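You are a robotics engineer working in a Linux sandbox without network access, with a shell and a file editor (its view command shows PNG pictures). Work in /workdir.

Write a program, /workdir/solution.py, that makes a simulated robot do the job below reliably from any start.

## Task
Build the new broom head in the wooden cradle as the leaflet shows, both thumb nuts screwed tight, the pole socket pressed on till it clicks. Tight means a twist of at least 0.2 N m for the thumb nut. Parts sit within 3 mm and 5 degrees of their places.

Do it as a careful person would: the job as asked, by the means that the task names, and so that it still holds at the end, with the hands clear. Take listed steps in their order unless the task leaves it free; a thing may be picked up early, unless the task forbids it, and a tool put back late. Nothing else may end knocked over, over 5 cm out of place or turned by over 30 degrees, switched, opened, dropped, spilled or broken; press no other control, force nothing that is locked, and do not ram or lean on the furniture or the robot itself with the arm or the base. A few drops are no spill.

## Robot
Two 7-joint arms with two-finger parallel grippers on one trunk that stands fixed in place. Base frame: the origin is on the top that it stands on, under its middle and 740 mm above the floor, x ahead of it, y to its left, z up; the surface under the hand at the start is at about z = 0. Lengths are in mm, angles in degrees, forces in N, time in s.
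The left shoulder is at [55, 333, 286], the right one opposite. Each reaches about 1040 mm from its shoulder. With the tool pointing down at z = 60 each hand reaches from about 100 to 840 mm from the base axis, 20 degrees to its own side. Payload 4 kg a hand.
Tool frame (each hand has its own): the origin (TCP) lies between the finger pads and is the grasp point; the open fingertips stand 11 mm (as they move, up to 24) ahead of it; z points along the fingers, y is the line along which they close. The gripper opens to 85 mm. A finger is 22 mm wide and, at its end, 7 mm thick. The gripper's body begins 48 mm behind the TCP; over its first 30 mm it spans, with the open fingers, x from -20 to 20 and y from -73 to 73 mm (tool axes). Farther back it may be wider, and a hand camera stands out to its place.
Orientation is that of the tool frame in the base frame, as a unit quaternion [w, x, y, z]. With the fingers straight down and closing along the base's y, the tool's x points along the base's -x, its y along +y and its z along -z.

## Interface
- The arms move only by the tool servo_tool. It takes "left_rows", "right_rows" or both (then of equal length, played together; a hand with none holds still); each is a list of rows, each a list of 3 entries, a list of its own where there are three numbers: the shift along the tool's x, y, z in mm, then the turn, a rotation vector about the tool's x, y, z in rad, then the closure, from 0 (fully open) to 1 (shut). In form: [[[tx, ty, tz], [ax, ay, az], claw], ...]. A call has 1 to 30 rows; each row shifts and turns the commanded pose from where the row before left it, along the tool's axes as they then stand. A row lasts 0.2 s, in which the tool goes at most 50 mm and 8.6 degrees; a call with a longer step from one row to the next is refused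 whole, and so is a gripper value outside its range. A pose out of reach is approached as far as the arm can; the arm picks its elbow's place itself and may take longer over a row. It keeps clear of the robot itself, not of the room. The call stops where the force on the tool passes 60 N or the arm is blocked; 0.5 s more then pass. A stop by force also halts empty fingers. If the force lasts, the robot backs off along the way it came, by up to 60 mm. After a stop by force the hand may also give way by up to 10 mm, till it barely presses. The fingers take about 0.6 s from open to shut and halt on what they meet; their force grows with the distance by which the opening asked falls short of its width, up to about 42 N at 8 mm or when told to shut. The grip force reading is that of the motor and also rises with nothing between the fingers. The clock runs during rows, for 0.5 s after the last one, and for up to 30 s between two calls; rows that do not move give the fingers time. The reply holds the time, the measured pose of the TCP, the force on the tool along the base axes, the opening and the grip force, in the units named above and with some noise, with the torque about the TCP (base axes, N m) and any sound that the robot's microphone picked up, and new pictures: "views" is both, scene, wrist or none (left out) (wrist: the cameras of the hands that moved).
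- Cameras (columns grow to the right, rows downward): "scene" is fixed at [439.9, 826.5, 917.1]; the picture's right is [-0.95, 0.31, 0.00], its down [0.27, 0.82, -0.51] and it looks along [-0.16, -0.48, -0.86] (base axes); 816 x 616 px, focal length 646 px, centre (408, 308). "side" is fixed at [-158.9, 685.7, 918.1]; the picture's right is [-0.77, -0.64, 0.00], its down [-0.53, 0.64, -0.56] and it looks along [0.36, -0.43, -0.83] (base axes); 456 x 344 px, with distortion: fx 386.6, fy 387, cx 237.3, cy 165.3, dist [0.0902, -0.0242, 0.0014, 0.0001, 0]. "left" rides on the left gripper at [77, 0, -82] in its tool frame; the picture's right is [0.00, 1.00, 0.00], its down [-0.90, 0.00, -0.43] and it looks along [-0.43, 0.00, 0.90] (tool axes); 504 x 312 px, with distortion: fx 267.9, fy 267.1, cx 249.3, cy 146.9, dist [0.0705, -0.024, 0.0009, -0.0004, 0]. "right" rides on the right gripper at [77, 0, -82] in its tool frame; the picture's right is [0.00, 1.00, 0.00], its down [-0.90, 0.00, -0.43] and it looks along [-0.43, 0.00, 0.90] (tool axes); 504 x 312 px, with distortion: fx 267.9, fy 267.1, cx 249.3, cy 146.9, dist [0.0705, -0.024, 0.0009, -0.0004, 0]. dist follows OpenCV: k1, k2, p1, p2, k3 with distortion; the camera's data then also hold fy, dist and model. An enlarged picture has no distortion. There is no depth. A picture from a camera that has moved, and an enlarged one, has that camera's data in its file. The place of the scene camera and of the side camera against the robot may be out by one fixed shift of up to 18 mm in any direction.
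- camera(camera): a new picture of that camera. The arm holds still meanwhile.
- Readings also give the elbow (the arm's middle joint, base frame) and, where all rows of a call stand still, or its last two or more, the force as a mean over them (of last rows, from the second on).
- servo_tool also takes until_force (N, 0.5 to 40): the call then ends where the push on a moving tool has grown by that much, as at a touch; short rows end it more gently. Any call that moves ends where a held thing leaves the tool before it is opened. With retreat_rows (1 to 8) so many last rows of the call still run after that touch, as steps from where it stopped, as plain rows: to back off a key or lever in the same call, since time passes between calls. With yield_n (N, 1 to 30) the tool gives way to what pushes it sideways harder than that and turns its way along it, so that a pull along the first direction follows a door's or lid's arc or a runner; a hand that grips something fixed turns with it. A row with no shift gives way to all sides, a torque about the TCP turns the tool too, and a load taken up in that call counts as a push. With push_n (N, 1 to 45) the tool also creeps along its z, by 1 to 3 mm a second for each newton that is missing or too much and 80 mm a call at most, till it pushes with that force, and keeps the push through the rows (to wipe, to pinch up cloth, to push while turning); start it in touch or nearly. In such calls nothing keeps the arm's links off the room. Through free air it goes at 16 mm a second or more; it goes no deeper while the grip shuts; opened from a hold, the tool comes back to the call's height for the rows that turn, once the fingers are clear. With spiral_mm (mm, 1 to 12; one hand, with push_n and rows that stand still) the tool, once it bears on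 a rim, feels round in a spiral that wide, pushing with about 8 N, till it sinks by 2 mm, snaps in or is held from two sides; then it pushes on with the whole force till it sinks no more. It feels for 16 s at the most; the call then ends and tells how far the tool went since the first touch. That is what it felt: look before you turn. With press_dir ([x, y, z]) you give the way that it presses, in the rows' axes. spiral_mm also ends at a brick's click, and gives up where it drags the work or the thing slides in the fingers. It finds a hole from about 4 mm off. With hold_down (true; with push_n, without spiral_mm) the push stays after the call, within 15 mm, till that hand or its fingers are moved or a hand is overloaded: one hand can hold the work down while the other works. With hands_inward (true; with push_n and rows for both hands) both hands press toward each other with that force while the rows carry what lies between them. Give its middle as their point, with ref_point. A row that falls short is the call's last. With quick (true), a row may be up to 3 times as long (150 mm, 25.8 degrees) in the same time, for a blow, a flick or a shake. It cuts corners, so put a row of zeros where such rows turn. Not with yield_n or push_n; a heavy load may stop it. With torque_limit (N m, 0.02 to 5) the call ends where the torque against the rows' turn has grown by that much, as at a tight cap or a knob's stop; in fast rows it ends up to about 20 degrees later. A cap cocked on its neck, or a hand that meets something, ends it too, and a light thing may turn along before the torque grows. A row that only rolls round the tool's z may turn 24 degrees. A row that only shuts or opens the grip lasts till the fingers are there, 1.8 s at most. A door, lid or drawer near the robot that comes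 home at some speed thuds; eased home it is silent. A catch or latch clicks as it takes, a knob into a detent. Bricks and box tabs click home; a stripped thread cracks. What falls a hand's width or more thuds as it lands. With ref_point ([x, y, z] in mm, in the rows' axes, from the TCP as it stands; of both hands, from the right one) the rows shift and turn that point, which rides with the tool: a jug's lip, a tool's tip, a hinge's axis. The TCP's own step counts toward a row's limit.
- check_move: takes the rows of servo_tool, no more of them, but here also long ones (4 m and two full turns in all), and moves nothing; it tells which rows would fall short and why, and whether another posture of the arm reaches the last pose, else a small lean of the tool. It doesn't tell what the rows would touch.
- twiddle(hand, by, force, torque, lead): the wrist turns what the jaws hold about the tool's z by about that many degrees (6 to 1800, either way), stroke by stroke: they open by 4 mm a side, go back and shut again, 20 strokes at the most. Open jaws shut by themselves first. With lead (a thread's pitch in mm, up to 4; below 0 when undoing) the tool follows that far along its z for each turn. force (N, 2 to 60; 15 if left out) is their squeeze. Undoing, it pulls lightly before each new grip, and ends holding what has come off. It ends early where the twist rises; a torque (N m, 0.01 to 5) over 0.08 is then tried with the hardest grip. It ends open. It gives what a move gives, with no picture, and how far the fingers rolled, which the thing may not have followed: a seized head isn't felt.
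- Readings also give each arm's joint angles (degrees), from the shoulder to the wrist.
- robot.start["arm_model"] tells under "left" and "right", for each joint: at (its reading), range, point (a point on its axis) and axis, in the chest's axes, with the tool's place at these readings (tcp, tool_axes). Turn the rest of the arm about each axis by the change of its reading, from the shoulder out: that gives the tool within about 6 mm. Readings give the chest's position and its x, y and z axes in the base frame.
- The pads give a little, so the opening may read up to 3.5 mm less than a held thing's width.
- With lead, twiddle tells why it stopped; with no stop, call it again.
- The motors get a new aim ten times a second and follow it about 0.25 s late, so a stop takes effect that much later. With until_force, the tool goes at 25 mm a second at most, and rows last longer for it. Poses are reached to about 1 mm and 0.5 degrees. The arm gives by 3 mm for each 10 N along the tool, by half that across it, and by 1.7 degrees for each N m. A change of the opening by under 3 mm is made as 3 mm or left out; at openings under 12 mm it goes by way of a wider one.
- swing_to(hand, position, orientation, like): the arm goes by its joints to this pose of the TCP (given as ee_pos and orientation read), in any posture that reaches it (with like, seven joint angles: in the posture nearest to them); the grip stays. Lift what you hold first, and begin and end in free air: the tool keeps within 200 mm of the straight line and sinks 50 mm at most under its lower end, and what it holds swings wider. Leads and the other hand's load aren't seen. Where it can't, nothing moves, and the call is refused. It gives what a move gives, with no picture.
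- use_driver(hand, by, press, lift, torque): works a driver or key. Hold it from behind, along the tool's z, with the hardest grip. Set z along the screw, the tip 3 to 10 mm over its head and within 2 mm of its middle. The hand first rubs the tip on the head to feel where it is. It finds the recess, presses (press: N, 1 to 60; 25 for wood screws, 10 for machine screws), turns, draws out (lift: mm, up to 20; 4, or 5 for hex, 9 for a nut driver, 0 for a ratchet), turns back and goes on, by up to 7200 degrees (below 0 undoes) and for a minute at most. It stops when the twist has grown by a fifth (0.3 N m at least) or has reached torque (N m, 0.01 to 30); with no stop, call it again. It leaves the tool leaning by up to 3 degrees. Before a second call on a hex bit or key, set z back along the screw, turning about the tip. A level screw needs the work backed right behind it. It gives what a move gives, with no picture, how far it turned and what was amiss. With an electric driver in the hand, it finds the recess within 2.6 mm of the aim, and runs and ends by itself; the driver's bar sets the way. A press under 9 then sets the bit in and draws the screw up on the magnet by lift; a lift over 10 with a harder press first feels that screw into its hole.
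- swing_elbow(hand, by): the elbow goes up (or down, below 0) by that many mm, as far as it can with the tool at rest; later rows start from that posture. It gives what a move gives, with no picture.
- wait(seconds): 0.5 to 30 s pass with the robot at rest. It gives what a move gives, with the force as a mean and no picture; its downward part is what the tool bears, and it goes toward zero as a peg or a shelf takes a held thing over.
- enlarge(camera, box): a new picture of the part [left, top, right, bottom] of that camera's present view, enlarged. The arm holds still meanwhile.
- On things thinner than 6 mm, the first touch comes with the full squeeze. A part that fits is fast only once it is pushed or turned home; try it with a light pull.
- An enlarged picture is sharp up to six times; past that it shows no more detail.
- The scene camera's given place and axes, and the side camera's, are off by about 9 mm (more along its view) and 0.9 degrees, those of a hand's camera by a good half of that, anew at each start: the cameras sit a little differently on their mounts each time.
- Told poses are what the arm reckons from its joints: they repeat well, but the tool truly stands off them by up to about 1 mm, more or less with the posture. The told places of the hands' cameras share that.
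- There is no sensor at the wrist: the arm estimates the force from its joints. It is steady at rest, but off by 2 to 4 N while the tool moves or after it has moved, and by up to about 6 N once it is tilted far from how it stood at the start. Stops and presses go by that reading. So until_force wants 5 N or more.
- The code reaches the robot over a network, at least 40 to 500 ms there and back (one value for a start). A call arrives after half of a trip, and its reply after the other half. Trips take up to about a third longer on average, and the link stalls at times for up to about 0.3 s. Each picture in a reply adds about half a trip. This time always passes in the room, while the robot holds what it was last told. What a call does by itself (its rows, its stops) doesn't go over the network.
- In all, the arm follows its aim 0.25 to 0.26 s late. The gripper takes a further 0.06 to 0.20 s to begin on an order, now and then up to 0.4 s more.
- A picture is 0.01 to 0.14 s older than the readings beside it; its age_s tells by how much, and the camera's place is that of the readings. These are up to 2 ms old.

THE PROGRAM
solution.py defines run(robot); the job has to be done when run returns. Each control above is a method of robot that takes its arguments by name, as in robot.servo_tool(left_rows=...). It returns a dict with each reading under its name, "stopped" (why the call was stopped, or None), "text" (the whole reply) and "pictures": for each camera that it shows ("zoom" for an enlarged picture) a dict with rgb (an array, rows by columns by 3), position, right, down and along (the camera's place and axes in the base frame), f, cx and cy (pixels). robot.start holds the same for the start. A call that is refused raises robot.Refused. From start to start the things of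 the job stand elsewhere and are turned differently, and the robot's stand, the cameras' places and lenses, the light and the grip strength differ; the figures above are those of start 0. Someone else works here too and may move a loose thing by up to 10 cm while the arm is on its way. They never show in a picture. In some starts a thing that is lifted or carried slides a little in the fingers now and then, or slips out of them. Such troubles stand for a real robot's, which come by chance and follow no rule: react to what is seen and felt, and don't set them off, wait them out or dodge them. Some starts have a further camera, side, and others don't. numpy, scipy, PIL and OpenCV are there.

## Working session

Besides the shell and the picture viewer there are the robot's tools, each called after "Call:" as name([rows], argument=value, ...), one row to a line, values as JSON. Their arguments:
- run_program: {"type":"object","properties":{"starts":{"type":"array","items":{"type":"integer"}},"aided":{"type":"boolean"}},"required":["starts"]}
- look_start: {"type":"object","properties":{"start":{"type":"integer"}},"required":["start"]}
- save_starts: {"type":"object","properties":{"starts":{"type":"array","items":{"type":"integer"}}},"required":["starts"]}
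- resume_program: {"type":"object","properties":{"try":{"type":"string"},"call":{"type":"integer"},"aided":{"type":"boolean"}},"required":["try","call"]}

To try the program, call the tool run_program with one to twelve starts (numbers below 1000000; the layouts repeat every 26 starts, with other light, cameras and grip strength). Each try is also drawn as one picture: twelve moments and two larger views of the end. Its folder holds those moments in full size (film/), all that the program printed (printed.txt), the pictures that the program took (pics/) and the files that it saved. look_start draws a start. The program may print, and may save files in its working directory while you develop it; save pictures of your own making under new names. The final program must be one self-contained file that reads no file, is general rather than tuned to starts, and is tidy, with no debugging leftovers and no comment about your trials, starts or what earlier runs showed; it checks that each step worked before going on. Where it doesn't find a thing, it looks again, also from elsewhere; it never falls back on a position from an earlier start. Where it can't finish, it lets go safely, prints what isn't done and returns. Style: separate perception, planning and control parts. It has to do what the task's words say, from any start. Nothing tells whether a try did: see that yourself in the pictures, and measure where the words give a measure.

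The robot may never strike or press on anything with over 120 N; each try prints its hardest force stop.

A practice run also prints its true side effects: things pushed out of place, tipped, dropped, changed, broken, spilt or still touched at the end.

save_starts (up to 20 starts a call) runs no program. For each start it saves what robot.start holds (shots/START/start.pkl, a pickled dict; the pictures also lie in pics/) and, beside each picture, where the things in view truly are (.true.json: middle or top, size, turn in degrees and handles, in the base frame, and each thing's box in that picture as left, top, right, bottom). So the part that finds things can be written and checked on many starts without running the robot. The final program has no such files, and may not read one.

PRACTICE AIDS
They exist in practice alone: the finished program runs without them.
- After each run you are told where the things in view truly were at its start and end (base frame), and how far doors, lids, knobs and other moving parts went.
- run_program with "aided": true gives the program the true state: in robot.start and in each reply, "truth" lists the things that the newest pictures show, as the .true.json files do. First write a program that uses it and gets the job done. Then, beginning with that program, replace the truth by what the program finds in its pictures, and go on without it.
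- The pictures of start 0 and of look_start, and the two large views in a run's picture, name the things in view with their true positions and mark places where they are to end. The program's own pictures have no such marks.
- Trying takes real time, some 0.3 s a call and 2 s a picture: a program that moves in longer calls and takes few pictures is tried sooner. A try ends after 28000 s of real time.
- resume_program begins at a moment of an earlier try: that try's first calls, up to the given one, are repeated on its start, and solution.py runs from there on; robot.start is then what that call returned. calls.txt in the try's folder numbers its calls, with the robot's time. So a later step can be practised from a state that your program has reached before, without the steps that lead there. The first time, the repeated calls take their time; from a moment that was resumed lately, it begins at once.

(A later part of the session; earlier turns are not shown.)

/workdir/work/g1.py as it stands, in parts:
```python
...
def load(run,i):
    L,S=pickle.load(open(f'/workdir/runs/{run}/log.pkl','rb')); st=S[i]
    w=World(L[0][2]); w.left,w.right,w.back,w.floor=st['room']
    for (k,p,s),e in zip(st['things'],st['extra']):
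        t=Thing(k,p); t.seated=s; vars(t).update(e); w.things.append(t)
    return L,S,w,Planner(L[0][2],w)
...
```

```bash
cd /workdir && cat src/60_job.py
```

```text
# ======================================================================================
# The job
# ======================================================================================

NUT_TORQUE = 0.4
PRESS_FORCES = (20, 30, 38, 45)
ATTEMPTS = 12
MOST_BUMPS = 3
CENTRED = 1.6  # a head this near the middle of the cradle is left as it lies


class Builder:
    """Puts the broom head together, part by part."""

    def __init__(self, robot):
        self.world = World(robot.start)
        self.rig = Rig(robot, self.world)
        self.scout = Scout(self.rig, self.world)
        self.hand = HANDS[0]
        self.thing = None  # the part being worked on
        self.held = None  # its pose in the tool frame
        self.to_do = [(kind, place) for kind, (_, places) in SEATS.items() for place in places]

    @property
    def arm(self):
        return self.rig.arms[self.hand]

    def base_of(self, kind):
        return self.world.all(SEATS[kind][0])[0]

    def seat(self, kind, place):
        return self.base_of(kind).pose @ shift(*place)

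    def frame_seat(self):
        """The frame's place in the cradle, the way round that the frame lies."""
        frame, seat = self.base_of("strip"), self.seat("frame", FRAME_PLACE)
        return min(seat_variants(frame.kind, seat), key=lambda variant: difference(variant, frame.pose)[1])

    def hand_costs(self):
        return {hand: 0.0 if hand == self.hand else 0.7 for hand in HANDS}

    # ---- Taking and setting down

    def face(self, hand, tool, joints):
        """Brings an open hand to where it looks at the part from behind a tool pose."""
        self.rig.park(other_hand(hand))
        self.rig.arms[hand].grip(85)
        self.rig.travel(hand, [(tool @ shift(z=-LOOK_BACK), joints)])

    def approach(self, reach):
        """Comes up to the part, looking from afar and from near; False where it has to be planned anew."""
        thing, known, self.hand = self.thing, self.thing.pose, reach.hand
        self.face(reach.hand, known @ reach.grasp.pose, reach.joints)
        for back in (55, LOOK_BACK, None):
            seen = self.scout.inspect(self.hand, thing)
            if seen and max(difference(known, thing.pose)) > 12:
                return False
            if seen and back != 55:
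                return True
            if not seen and back != LOOK_BACK:
                raise Trouble(f"the {thing.kind} is not where it was")
            self.arm.move(thing.pose @ reach.grasp.pose @ shift(z=-back))

    def close_on(self, thing, reach):
        """Grips the part in front of a hand, which becomes the working one."""
        arm, grasp = self.rig.arms[reach.hand], reach.grasp
        tool = thing.pose @ grasp.pose
        arm.closure = closure_for(opening_for(grasp.width))
        arm.move(tool @ shift(z=-45), rest=2)
        arm.move(tool @ shift(z=-30), speed=40)
        if arm.home_in(tool, speed=25, until_force=10)["stopped"] and difference(arm.measured, tool)[0] > 3:
            raise Trouble(f"the fingers met something on their way to the {thing.kind}")
        arm.grip(0)
        if abs(arm.width - grasp.width) > 3.5 or arm.width < 1.5:
            raise Trouble(f"the fingers did not close on the {thing.kind}")
        self.hand, arm.held_width, arm.held_force = reach.hand, arm.width, arm.grip_force
        self.held = motion(step_of(inverse(arm.measured) @ tool) * (1, 0, 1, 0, 1, 0)) @ inverse(grasp.pose)

    def pick(self, reach):
        """Takes and lifts the part in front of the hand."""
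        self.world.grips.append(self.thing.pose @ reach.grasp.pose)
        self.close_on(self.thing, reach)
        self.thing.origins.append(self.thing.pose)
        self.lift(reach.lift)

    def lift(self, way):
        """Raises the held part by the shifts of a way, gently at first."""
        arm, start = self.arm, self.arm.aim
        for step in way:
            gentle = start[:3, 3] + step - arm.aim[:3, 3]
            arm.move(shift(*gentle * min(1, 35 / np.linalg.norm(gentle))) @ arm.aim, speed=50)
            if np.linalg.norm(gentle) > 35:
                arm.move(shift(*step) @ start)
        self.thing.pose = arm.aim @ self.held

    def lift_clear(self):
        self.thing.pose = self.arm.aim @ self.held
        self.lift(lift_way(self.thing, self.world)[-1:] * UPWARD)

    def carry(self, goals):
        """Swings the held part to the first goal (tool pose, joint angles) there is a way to; returns its index."""
        thing, balls = self.thing, self.thing.shape.balls()
        self.world.things.remove(thing)
        self.rig.loads[self.hand] = np.c_[carry(self.held, balls[:, :3]), balls[:, 3]]
        try:
            return self.rig.travel(self.hand, goals)
        finally:
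            thing.pose = self.arm.measured @ self.held
            self.world.things.append(thing)
            self.rig.loads[self.hand] = np.zeros((0, 4))

    def carry_over(self, goals):
        """Takes the held part over the easiest of the goal poses, and returns that one."""
        arm, kind, options = self.arm, self.thing.kind, []
        surroundings = self.rig.surroundings(self.hand, [self.thing])
        for goal in goals:
            tool = goal @ inverse(self.held)
            costs, joints = landing_postures(self.rig.planner, self.hand, kind, tool, arm.width, surroundings, slack=2)
            if len(costs):
                costs = costs + np.abs(joints - arm.joints).max(1) / 120
                options.append((costs.min(), goal, hover(kind, tool), joints[costs.argmin()]))
        options.sort(key=lambda option: option[0])
        return options[self.carry([option[2:] for option in options])][1]

    def hand_over(self, handling, grasp):
        """Passes the held part to the other hand, and returns that one's grasp."""
        giver, taker, thing = self.arm, self.rig.arms[other_hand(self.hand)], self.thing
        ways = handling.meetings(giver.hand, grasp._replace(pose=inverse(self.held)))
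        self.carry([(tool, joints) for cost, tool, joints in ways if np.isfinite(cost)])
        if not self.measure_hold():
            raise Trouble(f"the {thing.kind} was not seen in the fingers")
        options = handling.second_grasps(taker.hand, grasp._replace(pose=inverse(self.held)))
        reach = handling.takeover(taker.hand, options, thing.pose, giver.joints, giver.width)
        if not reach.hand:
            raise NoWay(f"the other hand cannot get at the {thing.kind}")
        self.face(taker.hand, thing.pose @ reach.grasp.pose, reach.joints)
        try:
            self.close_on(thing, reach)
        finally:
            idle = self.rig.arms[other_hand(self.hand)]
            idle.release()
            self.rig.park(idle.hand)
        return reach.grasp

    def lower(self, goal, feel):
        """Lowers the held part till it bears, and returns its height over the goal."""
        arm, depth, tool = self.arm, SEAT_DEPTH[self.thing.kind], goal @ inverse(self.held)
        arm.move(raised(tool, depth + 22))
        arm.move(raised(tool, depth + 5), speed=25, until_force=8)
        height = arm.feel_down(tool, LOWEST_RIM[self.thing.kind]) if feel else arm.touch_down(tool)
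        self.thing.pose = arm.measured @ self.held
        return height

    def measure_hold(self, base=None):
        """Learns from the other hand's camera how the part now sits in the fingers; False where that sees nothing."""
        self.thing.pose = self.arm.measured @ self.held
        seen = self.scout.watch(self.hand, self.thing, base)
        self.held = inverse(self.arm.measured) @ self.thing.pose
        return seen

    def check_grip(self):
        """Feels whether a round part, which would roll away if let go, has slid up between the fingers."""
        if self.thing.kind in ROUND and self.arm.grip_changed:
            raise Trouble(f"the {self.thing.kind} has slid off the pads")

    def check_hold(self):
        """Makes sure by feel and by sight how a round part lies between the pads."""
        self.check_grip()
        if self.thing.kind in ROUND and not self.scout.sees_held(self.hand, self.thing):
            if not self.measure_hold():
                raise Trouble(f"the {self.thing.kind} was not seen in the fingers")
            self.rig.park(other_hand(self.hand))

    def line_up(self, base):
        """Refines the place of the part under the hand. Where the cover hides the frame, its seat counts for half."""
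        kind = self.thing.kind
        if kind == "nut":
            base.pose = self.frame_seat()
        if kind != "frame":
            self.scout.line_up(self.hand, base)
        if kind in ("cover", "nut"):
            base.pose = midway(base.pose, self.frame_seat())

    def insert(self, goal):
        """Brings the held part into its seat. Where it stops off its level, the other hand looks why."""
        thing, base = self.thing, self.base_of(self.thing.kind)
        on_base, press_fit = inverse(base.pose) @ goal, thing.kind == "socket"
        for slack in (0, 0, 0) if thing.kind in ROUND else (0, 2.5, 5):
            self.check_hold()
            self.line_up(base)
            goal = base.pose @ on_base
            height = self.lower(goal, feel=True)
            self.check_grip()
            if height < GUIDED[thing.kind] and (press_fit or height > -2.5):
                return
            seen = self.measure_hold(base)
            self.rig.park(other_hand(self.hand))
            if thing.sits_in(goal, slack) if seen else press_fit:
                return
            self.lift_clear()
            if base.kind == "frame" and height < SEAT_DEPTH[thing.kind] - 15:
                break  # drawing the part out may have lifted the frame
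        raise Trouble(f"the {thing.kind} did not go into its place")

    def set_down(self, goal):
        """Sets the held part down away from the broom head."""
        self.lower(goal, feel=goal[2, 3] > 3 and goal[2, 2] > 0.9)
        self.thing.pose[2, 3] = goal[2, 3]

    def drag(self, reach, goal):
        """Bears on the part in front of the hand with the shut fingertips and draws it to a goal."""
        arm, tool = self.arm, self.thing.pose @ reach.grasp.pose
        arm.closure = 1.0
        arm.move(tool @ shift(z=-45), rest=3)
        arm.move(tool @ shift(z=-16), speed=40)
        arm.home_in(tool @ shift(z=6), speed=10, until_force=6)
        arm.move(raised(arm.measured, -3), speed=10)
        arm.move(goal @ inverse(self.thing.pose) @ arm.aim, speed=25, until_force=18)
        self.thing.pose = goal

    def let_go(self):
        """Frees the working hand: what it holds goes back to where it was taken from, or else straight down."""
        if self.arm.held_width:
            try:
                self.rig.park(other_hand(self.hand))
                self.lift_clear()
                self.set_down(self.carry_over(self.thing.origins))
            except Dropped:
                pass
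            except Trouble:
                self.arm.touch_down(raised(self.arm.measured, -self.thing.corners[:, 2].min()))
        if self.arm.closure:
            self.arm.release(70)

    def choose(self, kind, place):
        """The handling and the plan for the loose part that is easiest to take to a place."""
        for thing in self.world.loose(kind):
            if kind == "socket" and not thing.examined:
                self.thing = thing
                if not self.scout.tell_ends(nearest_hand(thing), thing):
                    raise Trouble(f"the {kind} is not where it was")
                thing.examined = True
        handlings = [Handling(self.rig.planner, thing, self.seat(kind, place)) for thing in self.world.loose(kind)]
        plans = [(handling, handling.plan(self.hand_costs())) for handling in handlings]
        if not any(plan.reach.hand for _, plan in plans):
            self.thing = next(iter(self.world.loose(kind)), None)
            raise NoWay(f"no {kind} was found that a hand can take")
        return min(plans, key=lambda pair: pair[1].reach.cost)

    def bring(self, kind, place):
        """One go at taking a loose part to its place, or to somewhere from which that is easier."""
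        handling, (reach, route, goals) = self.choose(kind, place)
        self.thing = handling.thing
        if not self.approach(reach):
            return
        if route == "drag":
            self.drag(reach, goals[0])
        else:
            self.pick(reach)
        if route == "table":
            self.set_down(self.carry_over(goals))
        if route in ("table", "drag"):
            self.arm.release()
            if self.thing.fallen:
                self.find_again(kind, self.thing.middle, anyhow=True)
            return
        if route == "other hand":
            grasp = self.hand_over(handling, reach.grasp)
            if not (grasp.seating or self.hand_over(handling, grasp).seating):
                raise Trouble(f"no hand got a fit grip on the {kind}")
        self.insert(self.carry_over(goals))
        self.arm.release()
        if not self.scout.examine(self.hand, self.thing):
            raise Trouble(f"the {kind} is not where it was let go")
        self.note_seat(self.thing)
        if not self.thing.seated:
            raise Trouble(f"the {kind} does not sit in its place")

    def note_seat(self, thing):
        """Marks a part as seated if it was seen in one of its places."""
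        for seat in [self.seat(thing.kind, place) for place in SEATS[thing.kind][1]]:
            if thing.sits_in(seat):
                thing.seated = True
                if thing.kind not in ROUND:
                    thing.level(seat[2, 3])

    def find_again(self, kind, point, anyhow):
        """Looks for the part being worked on: as it stood at the start, or else however it may lie."""
        likely = [self.seat(kind, place) for place in SEATS[kind][1] if not self.occupant(kind, place)]
        if anyhow and self.thing in self.world.loose(kind):
            self.world.things.remove(self.thing)
            likely += [self.thing.pose, *self.thing.origins]
        else:
            self.scout.search(self.hand, point)
        if self.scout.missing(kind):
            thing = self.scout.find_fallen(self.hand, kind, point, likely)
            if thing:
                self.note_seat(thing)

    # ---- Screwing and pressing

    def get_over(self, height, width):
        """Brings a hand straight over the seated part, and returns its pose at this height on the part."""
        self.hand, tool, joints = plan_upright(self.rig.planner, self.thing, height, width, self.hand_costs())
        self.face(self.hand, tool, joints)
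        if self.thing.kind == "nut" and not self.scout.inspect(self.hand, self.thing):
            raise Trouble("the nut is not on its stud")
        tool[:2, 3] = self.thing.pose[:2, 3]
        self.arm.closure = closure_for(width)
        self.arm.move(raised(tool, 35), rest=2)
        self.arm.move(raised(tool, 22), speed=40)
        return tool

    def tighten(self):
        """Screws the nut down till the twist rises to the torque."""
        tool = self.get_over(27, 42)
        if self.arm.home_in(tool, speed=25, until_force=10)["stopped"]:
            raise Trouble("the fingers met something on their way to the nut")
        for _ in range(5):
            reason = self.arm.screw(1800, NUT_TORQUE, 1)["stopped"]
            if reason:
                break
        if "torque asked" not in (reason or ""):
            raise Trouble("the nut did not get tight")

    def press(self):
        """Presses the socket down with the shut fingers, harder and harder till it clicks, and then once more."""
        tool = self.get_over(60 + fingertip(0), 0)
        arm, clicked = self.arm, False
        arm.touch_down(tool)
        for force in PRESS_FORCES:
            reply = arm.move(arm.aim, rest=10, push_n=force)
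            if clicked:
                break
            clicked = "heard: snap" in reply["text"]
        else:
            arm.move(raised(arm.aim, -3), speed=5, rest=3)
        arm.move(raised(arm.measured, 40))

    def fasten(self, place):
        """Screws or presses the seated part home, and looks whether it got there."""
        thing = self.thing
        (self.tighten if thing.kind == "nut" else self.press)()
        self.arm.release()
        home = raised(self.seat(thing.kind, place), -HOME_TRAVEL[thing.kind])
        if not self.scout.examine(self.hand, thing) or thing.off_level(home) > SEATED:
            raise Trouble(f"the {thing.kind} was not seen to be home")

    # ---- Putting things right

    def face_head(self, part, goal):
        """Brings a hand in front of a long part of the head that is to go to a goal, and returns its reach."""
        riders = [thing for thing in self.world.things if thing.seated and thing.kind not in ROUND]
        reach = Handling(self.rig.planner, part, goal, riders).pick_for(part, [goal], self.hand_costs())
        if not reach.hand:
            raise NoWay("no hand can get at the head")
        self.hand = reach.hand
        self.face(reach.hand, part.pose @ reach.grasp.pose, reach.joints)
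        return reach

    def reseat(self, frame, seat):
        """Lifts the head a little and sets it into the cradle."""
        reach = self.face_head(frame, seat)
        try:
            self.close_on(frame, reach)
            self.arm.move(raised(self.arm.aim, 12), speed=25)
            self.arm.move(raised(seat @ inverse(self.held), 16), speed=25)
            self.arm.feel_down(seat @ inverse(self.held), LOWEST_RIM[frame.kind])
        finally:
            self.arm.release()

    def fetch_back(self, frame):
        """Seeks the bare frame where it has left the cradle, and puts it in again."""
        thing, frame.seated = self.thing, False
        self.install(frame.kind, FRAME_PLACE)
        self.thing = thing

    def check_head(self):
        """Looks whether what has been built lies level in the cradle, and sets it back where it has ridden up."""
        parts = [thing for thing in self.world.things if thing.seated]
        if not parts:
            return
        frame, seat = self.base_of("strip"), self.frame_seat()
        top = next((part for part in parts if part.kind == "cover"), frame)
        places = [inverse(frame.pose) @ part.pose for part in parts]

        def put_head(pose):
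            for part, place in zip(parts, places):
                part.pose = pose @ place

        for _ in range(3):
            known = frame.pose
            if not self.scout.examine(self.hand, top):
                if len(parts) > 1:
                    raise Trouble("the head is no longer in the cradle")
                return self.fetch_back(frame)
            put_head(top.pose @ inverse(places[parts.index(top)]))
            try:
                if frame.sits_in(seat):
                    return
                self.reseat(frame, seat)
                known = seat
            finally:
                put_head(known)
        raise Trouble("the head does not lie level in the cradle")

    def centre_head(self):
        """Slides the finished head to the middle of its play in the cradle; False where it lies there already.

        The cover has play on the frame too, so only part of its offset is taken out.
        """
        cover = self.base_of("socket")
        offset = self.scout.off_centre(self.hand, cover, self.base_of("frame"))
        if np.linalg.norm(offset) < CENTRED:
            return False
        try:
            reach = self.face_head(cover, cover.pose)
            self.scout.inspect(self.hand, cover)
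            self.close_on(cover, reach)
            self.arm.home_in(shift(*-0.75 * offset) @ self.arm.measured, speed=5, rest=3, until_force=12)
        except Trouble as error:
            print(f"While centring the head: {error}.")
        if self.arm.closure:
            self.arm.release()
        return True

    def recover(self, kind, trouble, anyhow):
        """After a trouble: frees the hands, checks the head and finds the part again."""
        thing = self.thing
        point = trouble.point if isinstance(trouble, Dropped) else (thing or self.base_of(kind)).middle
        self.let_go()
        self.check_head()
        if thing and thing.seated:
            thing.seated = False
            if self.scout.examine(self.hand, thing):
                self.note_seat(thing)
        if not (thing and thing.seated):
            self.find_again(kind, point, anyhow or bool(thing and (thing.origins or thing.fallen)))

    # ---- The whole job

    def occupant(self, kind, place):
        """The part that is seated at a place, if any."""
        spot = self.seat(kind, place)[:2, 3]
        return next((thing for thing in self.world.all(kind)
                     if thing.seated and np.linalg.norm(thing.pose[:2, 3] - spot) < 10), None)

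    def install(self, kind, place):
        """Fills one place, going on from what is then seen where a step does not work out."""
        self.thing, trouble, troubles = None, None, 0
        for _ in range(ATTEMPTS):
            try:
                if trouble:
                    self.recover(kind, trouble, anyhow=troubles % 2 == 0)
                trouble = None
                if not self.occupant(kind, place):
                    self.bring(kind, place)
                if self.occupant(kind, place):
                    self.thing = self.occupant(kind, place)
                    if kind in HOME_TRAVEL:
                        self.fasten(place)
                    return
            except Trouble as error:
                print(f"While fitting the {kind}: {error}.")
                trouble, troubles = error, troubles + 1
                if self.rig.bumps >= MOST_BUMPS:
                    break
        raise GiveUp(f"the {kind} could not be brought to its place")

    def build(self):
        self.scout.survey()
        while self.to_do:
            self.install(*self.to_do[0])
            self.to_do.pop(0)
        self.check_head()
        for _ in range(2):
            if not self.centre_head():
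                break
            self.check_head()

    def stand_back(self):
        """Lets go of anything that is held and takes both hands away, as far as that can be done safely."""
        for step in (self.let_go, lambda: self.rig.park(self.hand), lambda: self.rig.park(other_hand(self.hand))):
            try:
                step()
            except Exception as trouble:
                print(f"While standing back: {trouble}.")


def run(robot):
    builder = Builder(robot)
    try:
        builder.build()
        print("The broom head is built.")
    except Exception as trouble:
        left = ", ".join(kind for kind, _ in builder.to_do) or "the last check of the head"
        print(f"Stopped because {trouble}. Not done: {left}.")
    builder.stand_back()
```

```bash
cd /workdir && python3 - <<'E'
import pickle,glob
L,S=pickle.load(open(glob.glob('runs/066*/log.pkl')[0],'rb'))
print(len(L))
for i in range(347,351):
    e=L[i]
    print(i,e[0],{k:(v if not isinstance(v,list) else len(v)) for k,v in e[1].items()})
    t=e[2].get('text','')
    print('   ',' | '.join(l for l in t.split('\n') if not l.startswith(('left_','chest','clock')))[:700])
E
```

```text
543
347 servo_tool {'right_rows': 3}
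    right_ee_pos: [96.6, 250.1, 70.1] | right_orientation: [-0.121, 0.702, -0.691, -0.124] | right_ft_force: [0.3, 1.1, -0.5] | right_mean force: [0.25, 1.12, -0.61] | right_moment: [-0.12, -0.19, -0.14] | right_gripper_width: 43.2 | right_grip_force: 0.2 | right_joint angles: [99.3, 42.2, 21.8, 100.0, -41.5, 25.3, -138.7] | right_elbow: [19.9, -49.0, 595.9] | right joints allow a turn about the tool's z of: [20.0, -70.0]
348 servo_tool {'right_rows': 2}
    right_ee_pos: [96.7, 254.9, 55.9] | right_orientation: [-0.12, 0.702, -0.691, -0.123] | right_ft_force: [0.1, 0.8, 0.2] | right_moment: [0.0, -0.06, 0.07] | right_gripper_width: 43.2 | right_grip_force: 0.1 | right_joint angles: [98.4, 44.0, 20.6, 99.3, -42.4, 24.0, -137.8] | right_elbow: [22.8, -38.0, 587.0] | right joints allow a turn about the tool's z of: [10.0, -60.0]
349 servo_tool {'right_rows': 6, 'until_force': 10}
    right_ee_pos: [97.1, 259.4, 46.3] | right_orientation: [-0.12, 0.702, -0.691, -0.123] | right_ft_force: [0.9, 0.3, -0.1] | right_moment: [0.03, 0.0, -0.11] | right_gripper_width: 43.2 | right_grip_force: 0.1 | right_joint angles: [97.8, 45.3, 19.7, 98.6, -43.1, 23.1, -137.3] | right_elbow: [25.0, -31.0, 580.1] | right hand out of reach, approached as far as the arm can: row 3 (row 3: the arm would meet the robot's body; short by 4.0 mm and 0.0 degrees) | right joints allow a turn about the tool's z of: [0.0, -50.0]
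350 servo_tool {'right_rows': 1}
    right_ee_pos: [97.0, 259.3, 46.2] | right_orientation: [-0.12, 0.702, -0.691, -0.123] | right_ft_force: [0.9, 0.3, 0.0] | right_mean force: [0.95, 0.32, -0.07] | right_moment: [0.02, 0.0, -0.11] | right_gripper_width: 0.0 | right_grip_force: 24.5 | right_joint angles: [97.8, 45.3, 19.7, 98.6, -43.1, 23.1, -137.3] | right_elbow: [25.0, -31.0, 580.1] | right joints allow a turn about the tool's z of: [30.0, -70.0]
```

```bash
cd /workdir && cat src/35_grasps.py
```

```text
# ---- Grasps

LOOK_BACK = 125.0  # how far a hand stands back from a part to look at it
PAD_MARGIN = 1.5  # how far the pads keep off a part till they close
DOWN = turn("x", 180)
# How far a part has to be above its seat to be free of it.
SEAT_DEPTH = {"frame": 8, "strip": 67, "block": 67, "cover": 37, "nut": 6, "socket": 6}
# Under this height over its seat a part has passed every edge that could catch it.
LOWEST_RIM = {"frame": 2.5, "strip": 15, "block": 10.5, "cover": 2.5, "nut": 2.5, "socket": 2.5}
# A part that bears while the hand is no higher than this has only slid in the fingers, and is guided into its seat.
GUIDED = {"frame": 2.5, "strip": 20, "block": 20, "cover": 12, "nut": 2.5, "socket": 2.5}
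# The rolls at which a fallen round part may be set down in between, so as to turn it over.
TURNING_ROLLS = {"nut": [90], "socket": [0]}
MEETING_POINTS = [(400, 0, 340), (400, 130, 340), (400, -130, 340), (350, 0, 450)]


class Grasp(NamedTuple):
    """The tool's pose on a part, the part's width there, and whether the part can be seated from it."""
    cost: float
    pose: np.ndarray
    width: float
    seating: bool

    @property
    def balls(self):
        return hand_balls(opening_for(self.width) if self.width else 0)


class Reach(NamedTuple):
    """How a hand gets to a part: its grasp, the posture in which it first stands back, and the shifts that follow."""
    cost: float
    hand: str = None
    grasp: Grasp = None
    joints: np.ndarray = None
    lift: list = ()


def opening_for(width):
    return min(width + 16, 85.0)


def closing_directions(thing, grip, step):
    """The lines along which the fingers may close on a thing as it lies, some degrees apart."""
    axis = thing.pose[:3, 2]
    if thing.kind not in ROUND or grip.closing is UPWARD:
        lines = [thing.pose[:3, :3] @ grip.closing]
    elif abs(axis[2]) > 0.7:
        lines = [thing.pose[:3, :3] @ turn("z", heading)[:3, 0] for heading in range(0, 180, step)]
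    else:
        lines = [Rotation.from_rotvec(axis * roll, degrees=True).apply(unit(np.cross(axis, UPWARD)))
                 for roll in (0, -12, 12, -24, 24)]
    return [side * line for line in lines for side in SIDES if abs(line[2]) < 0.8]


def slant(direction):
    """The angle of a direction from straight down."""
    return np.degrees(np.arccos(np.clip(-direction[2], -1, 1)))


def tip_corners(width):
    """The outer corners of the fingertips, opened for this width, about the middle between them."""
    return np.array([(x, side * (opening_for(width) / 2 + 7), 0) for x in (-11, 11) for side in SIDES])


def deepest(thing, grip, tips, supports):
    """How far the fingertips can go on from a pose without meeting the table, the thing or what it lies on."""
    depths = np.arange(12, -4, -0.5)
    corners = carry(tips, tip_corners(grip.width) + depths[:, None, None] * UPWARD)
    free = corners[..., 2] > (1.8 if thing.fallen else 2.5)
    free &= carry(inverse(thing.pose), corners)[..., 2] > grip.floor
    for support in supports:
        free &= support.shape.distance(carry(inverse(support.pose), corners)) > 2.5
    half, edge = grip.width / 2 + PAD_MARGIN, 11 + PAD_MARGIN
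    pads = np.array(list(itertools.product(np.linspace(-edge, edge, 5), (-half, half), range(-40, 1, 2))))
    for depth in depths[free.all(1)]:
        if thing.shape.distance(carry(inverse(thing.pose) @ tips @ shift(z=depth), pads)).min() > 0:
            return depth
    return None


def grasps(thing, grips, supports=(), most_slant=65, step=15):
    """The ways to hold a thing as it lies by these grips, with tilts a step apart."""
    found = []
    for grip in grips:
        for across, tilt, offset in itertools.product(closing_directions(thing, grip, 2 * step),
                                                      range(-180, 180, step), grip.offsets):
            ahead = unit(np.cross(across, -UPWARD))
            tips = (pose_of(np.c_[ahead, across, np.cross(ahead, across)], carry(thing.pose, grip.point))
                    @ turn("y", tilt) @ shift(offset))
            depth = deepest(thing, grip, tips, supports) if slant(tips[:3, 2]) < most_slant else None
            if depth is None:
                continue
            pose = inverse(thing.pose) @ tips @ shift(z=depth - fingertip(grip.width))
            if (thing.shape.distance(carry(pose, WRIST_BALLS[:, :3])) > WRIST_BALLS[:, 3]).all():
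                cost = grip.cost + (slant(tips[:3, 2]) / 22) ** 2 + (across[2] / 0.25) ** 2
                cost += (max(3 - depth, 0) / 3) ** 2 + (offset / 8) ** 2
                found.append(Grasp(cost, pose, grip.width, np.isfinite(grip.floor)))
    return found


def unspent(options, thing, world):
    """Yields the grasps, dearer or left out where they have been tried in vain on the thing as it lies."""
    for grasp in options:
        tries = sum(max(difference(thing.pose @ grasp.pose, tool)) < 8 for tool in world.grips)
        failures = max(0, tries - 1) if grasp.seating else tries
        if failures < 2:
            yield grasp._replace(cost=grasp.cost + 8 * failures)


def hands_apart(first, second):
    """The gap between two hands on one part."""
    return gap_between(*(carry_balls(grasp.pose[None], grasp.balls)[0] for grasp in (first, second))).min()


@functools.cache
def grasps_aloft(kind):
    """The ways to hold a part that hangs in the air: those that can seat it, and further ones."""
    aloft = Thing(kind, shift(z=500))
    further = [grasp._replace(cost=8.0, seating=False) for grasp in grasps(aloft, RESCUE_GRIPS[kind], most_slant=181)]
    return grasps(aloft, GRIPS[kind], most_slant=35), further


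def neighbours(thing, world, reach):
    points = carry(thing.pose, thing.shape.points[::3])
    return [other for other in world.besides(thing) if other.kind not in ("leaflet", "carton")
            and other.shape.distance(carry(inverse(other.pose), points)).min() < reach]


def lift_way(thing, world):
    """The shifts that raise a thing over what stands round it, drawing it out first where that hangs over it."""
    near, points = neighbours(thing, world, 45), carry(thing.pose, thing.shape.points[::3])
    level = max([0.0] + [other.corners[:, 2].max() for other in near]) + 25
    rise = max(level - thing.corners[:, 2].min(), 40) * UPWARD

    def gap(way):
        moved = points + np.concatenate([np.linspace(first, last, 16) for first, last in way])[:, None]
        return min([0.0] + [other.shape.distance(carry(inverse(other.pose), moved)).min() for other in near])

    if thing.fallen:
        allowed = gap([(0 * rise, 0 * rise)]) - 1.5
        for distance, heading in [(0, 0), *itertools.product(range(15, 91, 15), range(0, 360, 45))]:
            out = distance * turn("z", heading)[:3, 0] + 2 * UPWARD
            if gap([(2 * UPWARD, out), (out, out + rise)]) > allowed:
                return [2 * UPWARD, out, out + rise][0 if distance else 2:]
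    return [rise]


def bearings(thing):
    """The ways to bear on a thing from above with the shut fingertips."""
    balls, found = hand_balls(0), []
    spots = carry(thing.pose, thing.shape.balls()[:, :3])
    spots = spots[np.unique((spots - thing.middle)[:, :2] // 22, axis=0, return_index=True)[1]]
    heights = np.arange(thing.corners[:, 2].max() + 10, 2, -1)
    for spot, heading, tilt in itertools.product(spots, range(0, 360, 15), (0, -18, 18, -32, 32, -45, 45)):
        tool = shift(*spot[:2]) @ turn("z", heading) @ DOWN @ turn("y", tilt) @ shift(z=-fingertip(0))
        placed = carry(tool, balls[:, :3]) + heights[:, None, None] * UPWARD
        gaps = thing.shape.distance(carry(inverse(thing.pose), placed)) - balls[:, 3]
        touch = (gaps.min(1) < 0).argmax()
        if gaps[touch].min() < 0 < gaps[touch, balls[:, 2] < 15].min():
            cost = (tilt / 22) ** 2 + np.linalg.norm((spot - thing.middle)[:2]) / 20
            found.append(Grasp(cost, inverse(thing.pose) @ raised(tool, heights[touch]), 0, False))
    return found


def slip(thing, grasp, way):
    """How far fingertips that bear on a thing would come free of it as they set off; below zero where they push it."""
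    balls = hand_balls(0)
    moved = carry(inverse(thing.pose) @ shift(*8 * unit(way)) @ thing.pose @ grasp.pose, balls[:, :3])
    return (thing.shape.distance(moved) - balls[:, 3]).min()


def drag_ways(thing, planner):
    """Level shifts along which a thing can be drawn without meeting anything, by the room that they leave it."""
    world, points, rated = planner.world, carry(thing.pose, thing.shape.points[::3]) + 2 * UPWARD, []
    stands = np.concatenate([MAST_BALLS, *(chain.column for chain in planner.chains.values())])
    for distance, heading in itertools.product((30, 55, 80, 120), range(0, 360, 20)):
        way = distance * turn("z", heading)[:3, 0]
        moved = points + np.linspace(0 * way, way, 12)[:, None]
        x, y = moved[..., 0], moved[..., 1]
        gaps = [other.shape.distance(carry(inverse(other.pose), moved)) for other in world.besides(thing)]
        gaps += [gap_between(np.dstack([moved, 0 * x]), stands), x, world.back - x, world.left - y, y - world.right]
        gaps = np.min(gaps, 2)
        if (gaps.min(1) > np.minimum(gaps[:, 0], 0) - 1).all():
            remoteness = np.linalg.norm((thing.middle + way - MEETING_POINTS[0])[:2])
            rated.append((np.minimum(gaps[:, -1], 60).sum() - 0.1 * remoteness - 0.08 * distance, way))
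    return [way for _, way in sorted(rated, key=lambda pair: -pair[0])]


def seat_variants(kind, seat):
    """The poses in which a part fills a seat."""
    return [seat @ turn("z", heading) for heading in range(0, 360, 30 if kind in ROUND else 180)]


def hover(kind, tool):
    """The tool's pose high over a seat, from where the part is lined up."""
    return raised(tool, SEAT_DEPTH[kind] + (30 if kind == "cover" else 50))


def landing_slant(tool, width, slack=0.0):
    """The slant of a hand that sets a part down; infinite where it is too flat or its fingers meet the table."""
    tips = carry(tool @ shift(z=fingertip(width)), tip_corners(width))
    return slant(tool[:3, 2]) if slant(tool[:3, 2]) < 70 and tips[:, 2].min() > 0.5 - slack else np.inf


def landing_postures(planner, hand, kind, tool, width, surroundings, slack=0.0):
    """Costs and joint angles, at the hover pose, of the postures that can put a part down at this tool pose.

    The slack, in mm, eases the gaps for a part that sits in the fingers a little otherwise than was planned.
    """
    lean = landing_slant(tool, width, slack)
    if np.isinf(lean):
        return np.zeros(0), np.zeros((0, 7))
    poses = [hover(kind, tool), tool, tool @ shift(z=-LOOK_BACK)]
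    costs, joints = planner.postures(hand, poses, hand_balls(opening_for(width)), surroundings, 2 - slack)
    return costs + (lean / 22) ** 2, joints


def free_spots(thing, world):
    """Yields places on the table with room for a thing and a hand, the best first."""
    spots = np.array(list(itertools.product(range(280, 481, 40), range(-480, 481, 40), [20])), float)
    room = np.min([other.shape.distance(carry(inverse(other.pose), spots)) - 0.4 * other.shape.high[2]
                   for other in world.besides(thing)], 0)
    room = np.minimum.reduce([room, world.back - spots[:, 0] - 100, world.left - spots[:, 1] - 100,
                              spots[:, 1] - world.right - 100])
    room -= np.linalg.norm(thing.shape.high - thing.shape.low) / 2
    for _ in range(4):
        x, y, _ = spots[(np.minimum(room, 120) - 0.1 * np.linalg.norm(spots - thing.middle, axis=1)).argmax()]
        yield x, y
        room[np.linalg.norm(spots[:, :2] - (x, y), axis=1) < 120] = -np.inf


def stagings(thing, world):
    """Yields poses on the table in which a thing may be set down in between."""
    rolls = [ROLLS[thing.kind][0]] if thing.kind not in IN_HOLDER else []
    rolls += TURNING_ROLLS.get(thing.kind, []) if thing.fallen else []
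    for (x, y), heading, roll in itertools.product(free_spots(thing, world), (-90, -135, -45, 180, 0, 135, 45), rolls):
        yield rest_pose(thing.kind, x, y, heading, roll)


def meeting_poses(grasp_of):
    """Poses of a part in which the two hands on it reach in from their own sides."""
    left, right = (carry(grasp_of[hand].pose, [(0, 0, 0), (0, 0, -300)]) for hand in HANDS)
    spin = Rotation.align_vectors([ACROSS], [left[1] - right[1]])[0].as_matrix()
    centred = pose_of(spin, -spin @ (left[0] + right[0]) / 2)
    return [shift(*point) @ turn("y", roll) @ centred for point in MEETING_POINTS for roll in range(0, 360, 30)]


class Plan(NamedTuple):
    """How a part is got at, and its route from there: "seat", "other hand", "table" or "drag"."""
    reach: Reach
    route: str
    goals: list


class Handling:
    """Plans how the hands take one part to its seat."""

    def __init__(self, planner, thing, seat, riders=()):
        self.planner, self.thing, self.seats = planner, thing, seat_variants(thing.kind, seat)
        self.surroundings = {hand: planner.surroundings(hand, [thing, *riders], margin=-1 if thing.fallen else 8)
                             for hand in HANDS}
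        self.landing_costs, self.grasp_choices = {}, {}

    def landing_cost(self, hand, grasp, goals):
        keys = []
        for goal in goals:
            tool = goal @ grasp.pose
            keys.append((hand, *np.round(tool * [5, 5, 5, 0.2]).flat))
            if keys[-1] not in self.landing_costs:
                costs, _ = landing_postures(self.planner, hand, self.thing.kind, tool, grasp.width,
                                            self.surroundings[hand])
                self.landing_costs[keys[-1]] = costs.min(initial=np.inf)
        return min(self.landing_costs[key] for key in keys)

    def reach(self, hand, grasp, pose, surroundings, lift=()):
        """The easiest way for a hand to get to the part in this pose and to lift it."""
        tool = pose @ grasp.pose
        poses = [tool @ shift(z=-LOOK_BACK), tool, *(shift(*step) @ tool for step in lift)]
        costs, joints = self.planner.postures(hand, poses, grasp.balls, surroundings)
        return Reach(grasp.cost + costs.min(), hand, grasp, joints[costs.argmin()], lift) if len(costs) else UNREACHABLE

    def has_room(self, thing, grasp):
        poses = [thing.pose @ grasp.pose @ shift(z=-back) for back in (0, LOOK_BACK)]
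        return any(self.planner.least_gaps(hand, poses, grasp.balls, self.surroundings[hand])[0] > 2 for hand in HANDS)

    def grasp_choice(self, thing):
        """The grasps that there is room for as the part lies. In a tight spot they are sought in finer steps."""
        world, key = self.planner.world, thing.pose.tobytes()
        if key not in self.grasp_choices:
            rescue, supports = (RESCUE_GRIPS[thing.kind], neighbours(thing, world, 5)) if thing.fallen else ([], [])
            for step in (15, 5) if thing.fallen and thing.pose is self.thing.pose else (15,):
                options = unspent(grasps(thing, GRIPS[thing.kind] + rescue, supports, step=step), thing, world)
                self.grasp_choices[key] = [grasp for grasp in options if self.has_room(thing, grasp)]
                if len(self.grasp_choices[key]) > 20:
                    break
        return self.grasp_choices[key]

    def pick(self, thing, least_onward, onward, hand_costs):
        """The easiest pick of the part as it lies, given a lower bound and the cost of going on from a grasp."""
        options = [(grasp.cost + least_onward(grasp), grasp) for grasp in self.grasp_choice(thing)]
        lift, best = lift_way(thing, self.planner.world), UNREACHABLE
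        for (least, grasp), hand in itertools.product(sorted(options, key=lambda option: option[0])[:240], HANDS):
            if least >= best.cost:
                break
            reach = self.reach(hand, grasp, thing.pose, self.surroundings[hand], lift)
            if not reach.hand and thing.fallen and thing.kind in ROUND:
                backward = [-100 * (thing.pose @ grasp.pose)[:3, 2]]
                reach = self.reach(hand, grasp, thing.pose, self.surroundings[hand], backward)
            if reach.cost + least - grasp.cost < best.cost:
                best = easiest([best, reach._replace(cost=reach.cost + hand_costs[hand] + onward(hand, grasp))])
        return best

    def pick_for(self, thing, goals, hand_costs):
        """The easiest pick from which one hand can set the part down in one of the goal poses."""
        def least_onward(grasp):
            if goals is self.seats and not grasp.seating:
                return np.inf
            return (min(landing_slant(goal @ grasp.pose, grasp.width) for goal in goals) / 22) ** 2

        return self.pick(thing, least_onward, lambda hand, grasp: self.landing_cost(hand, grasp, goals), hand_costs)

    def second_grasps(self, taker, first):
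        """Grasps for the taker, clear of the first: those that seat the part, or else that leave room for one."""
        def clear_of(grasp, options):
            gaps = [(hands_apart(grasp, option), option) for option in options]
            return [option._replace(cost=option.cost + 6 * max(1 - gap / 30, 0) ** 2)
                    for gap, option in gaps if gap > 12]

        def seating_after(grasp, hand):
            costed = [option._replace(cost=option.cost + self.landing_cost(hand, option, self.seats))
                      for option in clear_of(grasp, seating)]
            return sorted((option for option in costed if np.isfinite(option.cost)), key=lambda option: option.cost)

        seating, further = grasps_aloft(self.thing.kind)
        relays = (relay._replace(cost=relay.cost + last.cost) for relay in clear_of(first, further)
                  for last in seating_after(relay, other_hand(taker))[:1])
        return (seating_after(first, taker) or sorted(relays, key=lambda option: option.cost))[:4]

    def takeover(self, taker, options, pose, giver_joints, giver_width):
        """The easiest way for a hand to get to the part as the other one holds it."""
        surroundings = self.planner.surroundings(taker, [self.thing], giver_joints, giver_width)
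        return easiest(self.reach(taker, grasp, pose, surroundings) for grasp in options)

    def meetings(self, giver, first):
        """Ways to hand the part over, the easiest first: the cost, and the giver's tool pose and posture."""
        taker, found = other_hand(giver), [(np.inf, None, None)]
        for second in self.second_grasps(taker, first):
            if second.cost > found[0][0] - 2 or not (second.seating or np.isfinite(self.meetings(taker, second)[0][0])):
                continue
            for pose in meeting_poses({giver: first, taker: second}):
                tool = pose @ first.pose
                costs, joints = self.planner.postures(giver, [tool, tool @ shift(z=-LOOK_BACK)], first.balls,
                                                      self.surroundings[giver], least_gap=10)
                if costs.min(initial=np.inf) + second.cost < found[0][0]:
                    posture = joints[costs.argmin()]
                    cost = costs.min() + self.takeover(taker, [second], pose, posture, first.width).cost
                    found = sorted([*found, (cost, tool, posture)], key=lambda way: way[0])
        return found

    def by_way_of_table(self, hand_costs, limit):
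        """A plan to set the part down where it can be picked for its seat at a cost under the limit, or None."""
        for pose in stagings(self.thing, self.planner.world):
            goals, staged = seat_variants(self.thing.kind, pose), Thing(self.thing.kind, pose)
            there, staged.fallen = self.pick_for(self.thing, goals, hand_costs), self.thing.fallen
            if there.hand and self.pick_for(staged, self.seats, dict.fromkeys(HANDS, 0)).cost < limit:
                return Plan(there, "table", goals)
        return None

    def by_way_of_other_hand(self, hand_costs, limit):
        """A plan to hand the part over at a cost under the limit, or None."""
        def least_onward(grasp):
            return min((second.cost + 3 for hand in HANDS for second in self.second_grasps(hand, grasp)),
                       default=np.inf)

        reach = self.pick(self.thing, least_onward, lambda hand, grasp: self.meetings(hand, grasp)[0][0], hand_costs)
        return Plan(reach, "other hand", self.seats) if reach.cost < limit else None

    def can_pick(self, pose):
        """Whether a hand could take the part at all if it lay in this pose."""
        thing = Thing(self.thing.kind, pose)
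        thing.fallen = self.thing.fallen
        return bool(self.pick(thing, lambda _: 0, lambda *_: 0, dict.fromkeys(HANDS, 0)).hand)

    def by_lifting_out(self, hand_costs):
        """A plan to set the part down just as it lies where the fingers have room, or None."""
        thing = self.thing
        for x, y in free_spots(thing, self.planner.world):
            level = shift(*-thing.middle[:2], -thing.corners[:, 2].min()) @ thing.pose
            goals = [shift(x, y) @ turn("z", heading) @ level for heading in range(0, 360, 45)]
            reach = self.pick_for(thing, goals, hand_costs)
            if reach.hand:
                return Plan(reach, "table", goals)
        return None

    def by_dragging(self):
        """A plan to draw the part out to where the fingers have room, or None."""
        thing = self.thing
        options = [grasp for grasp in bearings(thing) if self.has_room(thing, grasp)]
        ways = drag_ways(thing, self.planner)[:16]
        for way in sorted(ways, key=lambda way: not self.can_pick(shift(*way) @ thing.pose)):
            best = UNREACHABLE
            costed = [grasp._replace(cost=grasp.cost + 0.7 * (8 + slip(thing, grasp, way))) for grasp in options]
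            for grasp, hand in itertools.product(sorted(costed, key=lambda grasp: grasp.cost)[:400], HANDS):
                if grasp.cost < best.cost:
                    best = easiest([best, self.reach(hand, grasp, thing.pose, self.surroundings[hand], [way / 2, way])])
            if best.hand:
                return Plan(best, "drag", [shift(*way) @ thing.pose])
        return None

    def plan(self, hand_costs):
        """The plan for the part as it lies: straight to its seat unless a way round is much easier."""
        thing = self.thing
        plan = Plan(self.pick_for(thing, self.seats, hand_costs), "seat", self.seats)
        limit = plan.reach.cost - 6
        if limit > (20 if thing.fallen else 10) and self.can_pick(thing.pose):
            way_round = self.by_way_of_table(hand_costs, min(limit, 20 if thing.fallen else 13))
            if thing.fallen and not way_round:
                way_round = self.by_way_of_other_hand(hand_costs, limit)
            plan = way_round or plan
        if thing.fallen and not plan.reach.hand:
            return self.by_lifting_out(hand_costs) or self.by_dragging() or plan
        return plan


UNREACHABLE = Reach(np.inf)


def easiest(reaches):
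    return min(reaches, key=lambda reach: reach.cost, default=UNREACHABLE)


def plan_upright(planner, thing, height, width, hand_costs):
    """The hand, tool pose and posture for working on a seated thing from straight above, with room to turn."""
    options = []
    tools = [shift(*thing.pose[:3, 3]) @ shift(z=height) @ turn("z", heading) @ DOWN for heading in range(0, 360, 30)]
    for hand in HANDS:
        surroundings = planner.surroundings(hand, [thing])
        crowding = max(0.0, planner.WANTED_GAP - planner.least_gaps(hand, tools, hand_balls(width), surroundings)[1])
        for tool in tools:
            costs, joints = planner.postures(hand, [tool @ shift(z=-LOOK_BACK), tool], hand_balls(width), surroundings)
            if len(costs):
                costs = costs + hand_costs[hand] + crowding / 3 + (joints[:, 6] / 90) ** 2
                options.append((costs.min(), hand, tool, joints[costs.argmin()]))
    if not options:
        raise NoWay(f"no hand can get over the {thing.kind}")
    return min(options, key=lambda option: option[0])[1:]
```

```bash
cd /workdir && sed -n 1,135p src/30_planning.py | grep -v '^\s*$' | head -130
```

```text
# ======================================================================================
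# Planning
# ======================================================================================
WRIST_BALLS = np.array([(0, 0, -65, 23), (0, 25, -70, 24), (0, -25, -70, 24), (0, 0, -112, 41),
                        (0, 0, -155, 43), (0, 0, -200, 43), (0, 0, -250, 45), (0, 0, -305, 52),
                        (48, 0, -108, 20), (73, 0, -100, 23), (92, 0, -100, 23), (-40, 0, -103, 22),
                        (60, 24, -162, 31), (60, -24, -162, 31)], float)
MAST_BALLS = np.r_[[(0, 0, 25, 52), (45, 0, 100, 38), (-200, 0, 860, 80)],
                   np.linspace((-10, 0, 90, 42), (-200, 0, 820, 36), 18)]
JOINT_MARGINS = np.array([6, 6, 6, 2.5, 10, 5, 22])
SHOULDER_LEAN = 56  # leaning farther back, the arm may take a posture of its own in a swing
PARKED = np.array([0, -25, 0, 75, 0, 60, 0], float)
def hand_balls(width):
    """Balls (x, y, z, radius) round a hand with this opening, in the tool frame."""
    half, tip = width / 2, fingertip(width)
    balls = [(x, side * (half + 4), tip - back, radius)
             for x in (-6.5, 6.5) for side in SIDES for back, radius in ((4.5, 4.5), (14, 6))]
    for side in SIDES:
        balls += [(0, side * (half + 5), tip - 25, 11), (0, side * (half + 9), tip - 38, 14),
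                  (0, side * (half + 14), tip - 54, 17), (0, side * (49 + width * 0.07), -70, 19)]
    return np.r_[balls, WRIST_BALLS]
def carry_balls(poses, balls):
    """The balls as they lie for each of the poses."""
    centres = np.einsum("nij,kj->nki", poses[:, :3, :3], balls[:, :3]) + poses[:, None, :3, 3]
    return np.concatenate([centres, np.broadcast_to(balls[:, 3:], centres.shape[:2] + (1,))], -1)
def gap_between(balls, others):
    apart = np.linalg.norm(balls[..., :, None, :3] - others[..., None, :, :3], axis=-1)
    return (apart - balls[..., :, None, 3] - others[..., None, :, 3]).min(-1)
def angle_about(axis, start, end):
    start, end = (v - (v @ axis)[..., None] * axis for v in (start, end))
    return np.arctan2(np.cross(start, end) @ axis, (start * end).sum(-1))
class Chain:
    """The kinematics of one arm."""
    def __init__(self, start, hand):
        model = start["arm_model"][hand]
        chest = pose_of(np.array(start["chest axes"]).T, start["chest position"])
        self.home = np.array(model["at"])
        self.limits = np.array(model["range"])
        self.limits[1, 0] = -SHOULDER_LEAN
        self.points = carry(chest, model["point"])
        self.axes = unit(np.array(model["axis"]) @ chest[:3, :3].T)
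        self.tool = chest @ pose_of(Rotation.from_matrix(np.array(model["tool_axes"]).T).as_matrix(), model["tcp"])
        self.shoulder = np.r_[self.points[0, :2], self.points[1, 2]]
        self.column = np.array([(*self.shoulder[:2], z, 48) for z in (25, 70, 115, 160, 205, 245)]
                               + [(*self.points[1], 56)])
        self.upper = np.c_[np.linspace(self.points[1], self.points[3], 9)[1:], [50] * 7 + [57]]
        self.lower = np.c_[np.linspace(self.points[3], self.points[5], 7)[1:-1], [50, 48, 46, 44, 44]]
    def _spin(self, joint, angles):
        return Rotation.from_rotvec(angles[:, None] * self.axes[joint]).as_matrix()
    def _links(self, joints):
        angles = np.radians(np.atleast_2d(joints) - self.home)
        links = [np.tile(np.eye(4), (len(angles), 1, 1))]
        for joint, point in enumerate(self.points):
            step = links[0].copy()
            step[:, :3, :3] = self._spin(joint, angles[:, joint])
            step[:, :3, 3] = point - step[:, :3, :3] @ point
            links.append(links[-1] @ step)
        return links[1:]
    def place(self, joints):
        """Tool poses, upper arm balls and forearm balls for rows of joint angles."""
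        links = self._links(joints)
        return links[6] @ self.tool, carry_balls(links[2], self.upper), carry_balls(links[3], self.lower)
    def _two_turns(self, joint, start, end, sign):
        """The turns of a joint and the next one that take one vector to the other."""
        outer, inner = self.axes[joint], self.axes[joint + 1]
        along_outer, along_inner = end @ outer, start @ inner
        across = sign * np.sqrt((start * start).sum(-1) - along_outer ** 2 - along_inner ** 2)
        between = (along_outer[:, None] * outer + along_inner[:, None] * inner
                   + across[:, None] * np.cross(outer, inner))
        return angle_about(outer, between, end), angle_about(inner, start, between)
    def solve(self, pose):
        """Joint angles for a tool pose, one row for each posture; NaN where a posture cannot reach it."""
        third, bend, lean, flip = np.array(list(itertools.product(range(-120, 121, 10), *[(-1, 1)] * 3))).T
        whole = pose @ inverse(self.tool)
        elbow, hinge = self.points[3], self.axes[3]
        reach = np.tile(carry(whole, self.points[5]) - self.shoulder, (len(third), 1))
        angles = np.zeros((len(third), 7))
        angles[:, 2] = np.radians(third - self.home[2])
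        twist = self._spin(2, angles[:, 2])
        forearm = self.points[5] - elbow
        back = (self.shoulder - self.points[2]) @ twist + self.points[2] - elbow
        along = forearm @ hinge, back @ hinge
        radii = np.sqrt(forearm @ forearm - along[0] ** 2), np.sqrt((back * back).sum(1) - along[1] ** 2)
        span = (reach * reach).sum(1) - (along[0] - along[1]) ** 2
        with np.errstate(invalid="ignore"):
            opening = np.arccos((radii[0] ** 2 + radii[1] ** 2 - span) / (2 * radii[0] * radii[1]))
            angles[:, 3] = angle_about(hinge, forearm, back) + bend * opening
            wrist = self._spin(3, np.nan_to_num(angles[:, 3])) @ forearm + elbow - self.points[2]
            wrist = np.einsum("nij,nj->ni", twist, wrist) + self.points[2] - self.shoulder
            angles[:, 0], angles[:, 1] = self._two_turns(0, wrist, reach, lean)
            rest = whole[:3, :3]
            for joint in range(4):
                rest = self._spin(joint, -np.nan_to_num(angles[:, joint])) @ rest
            roll = np.tile(self.axes[6], (len(third), 1))
            angles[:, 4], angles[:, 5] = self._two_turns(4, roll, rest @ self.axes[6], flip)
            for joint in (4, 5):
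                rest = self._spin(joint, -np.nan_to_num(angles[:, joint])) @ rest
            angles[:, 6] = angle_about(self.axes[6], self.axes[5], rest @ self.axes[5])
            joints = (np.degrees(angles) + self.home + 180) % 360 - 180
            inside = (joints > self.limits[:, 0] + JOINT_MARGINS) & (joints < self.limits[:, 1] - JOINT_MARGINS)
        joints[~inside.all(1)] = np.nan
        return joints
class Planner:
    """Finds postures and ways that keep an arm and its load clear of the room and the robot."""
    WANTED_GAP = 25.0
    def __init__(self, start, world):
        self.world = world
        self.chains = {hand: Chain(start, hand) for hand in HANDS}
        self.random = np.random.default_rng(0)
    def body(self, hand, joints, width=85):
        """All the balls of an arm in one posture."""
        tool, upper, lower = self.chains[hand].place(joints)
        return np.r_[self.chains[hand].column, upper[0], lower[0], carry_balls(tool, hand_balls(width))[0]]
```

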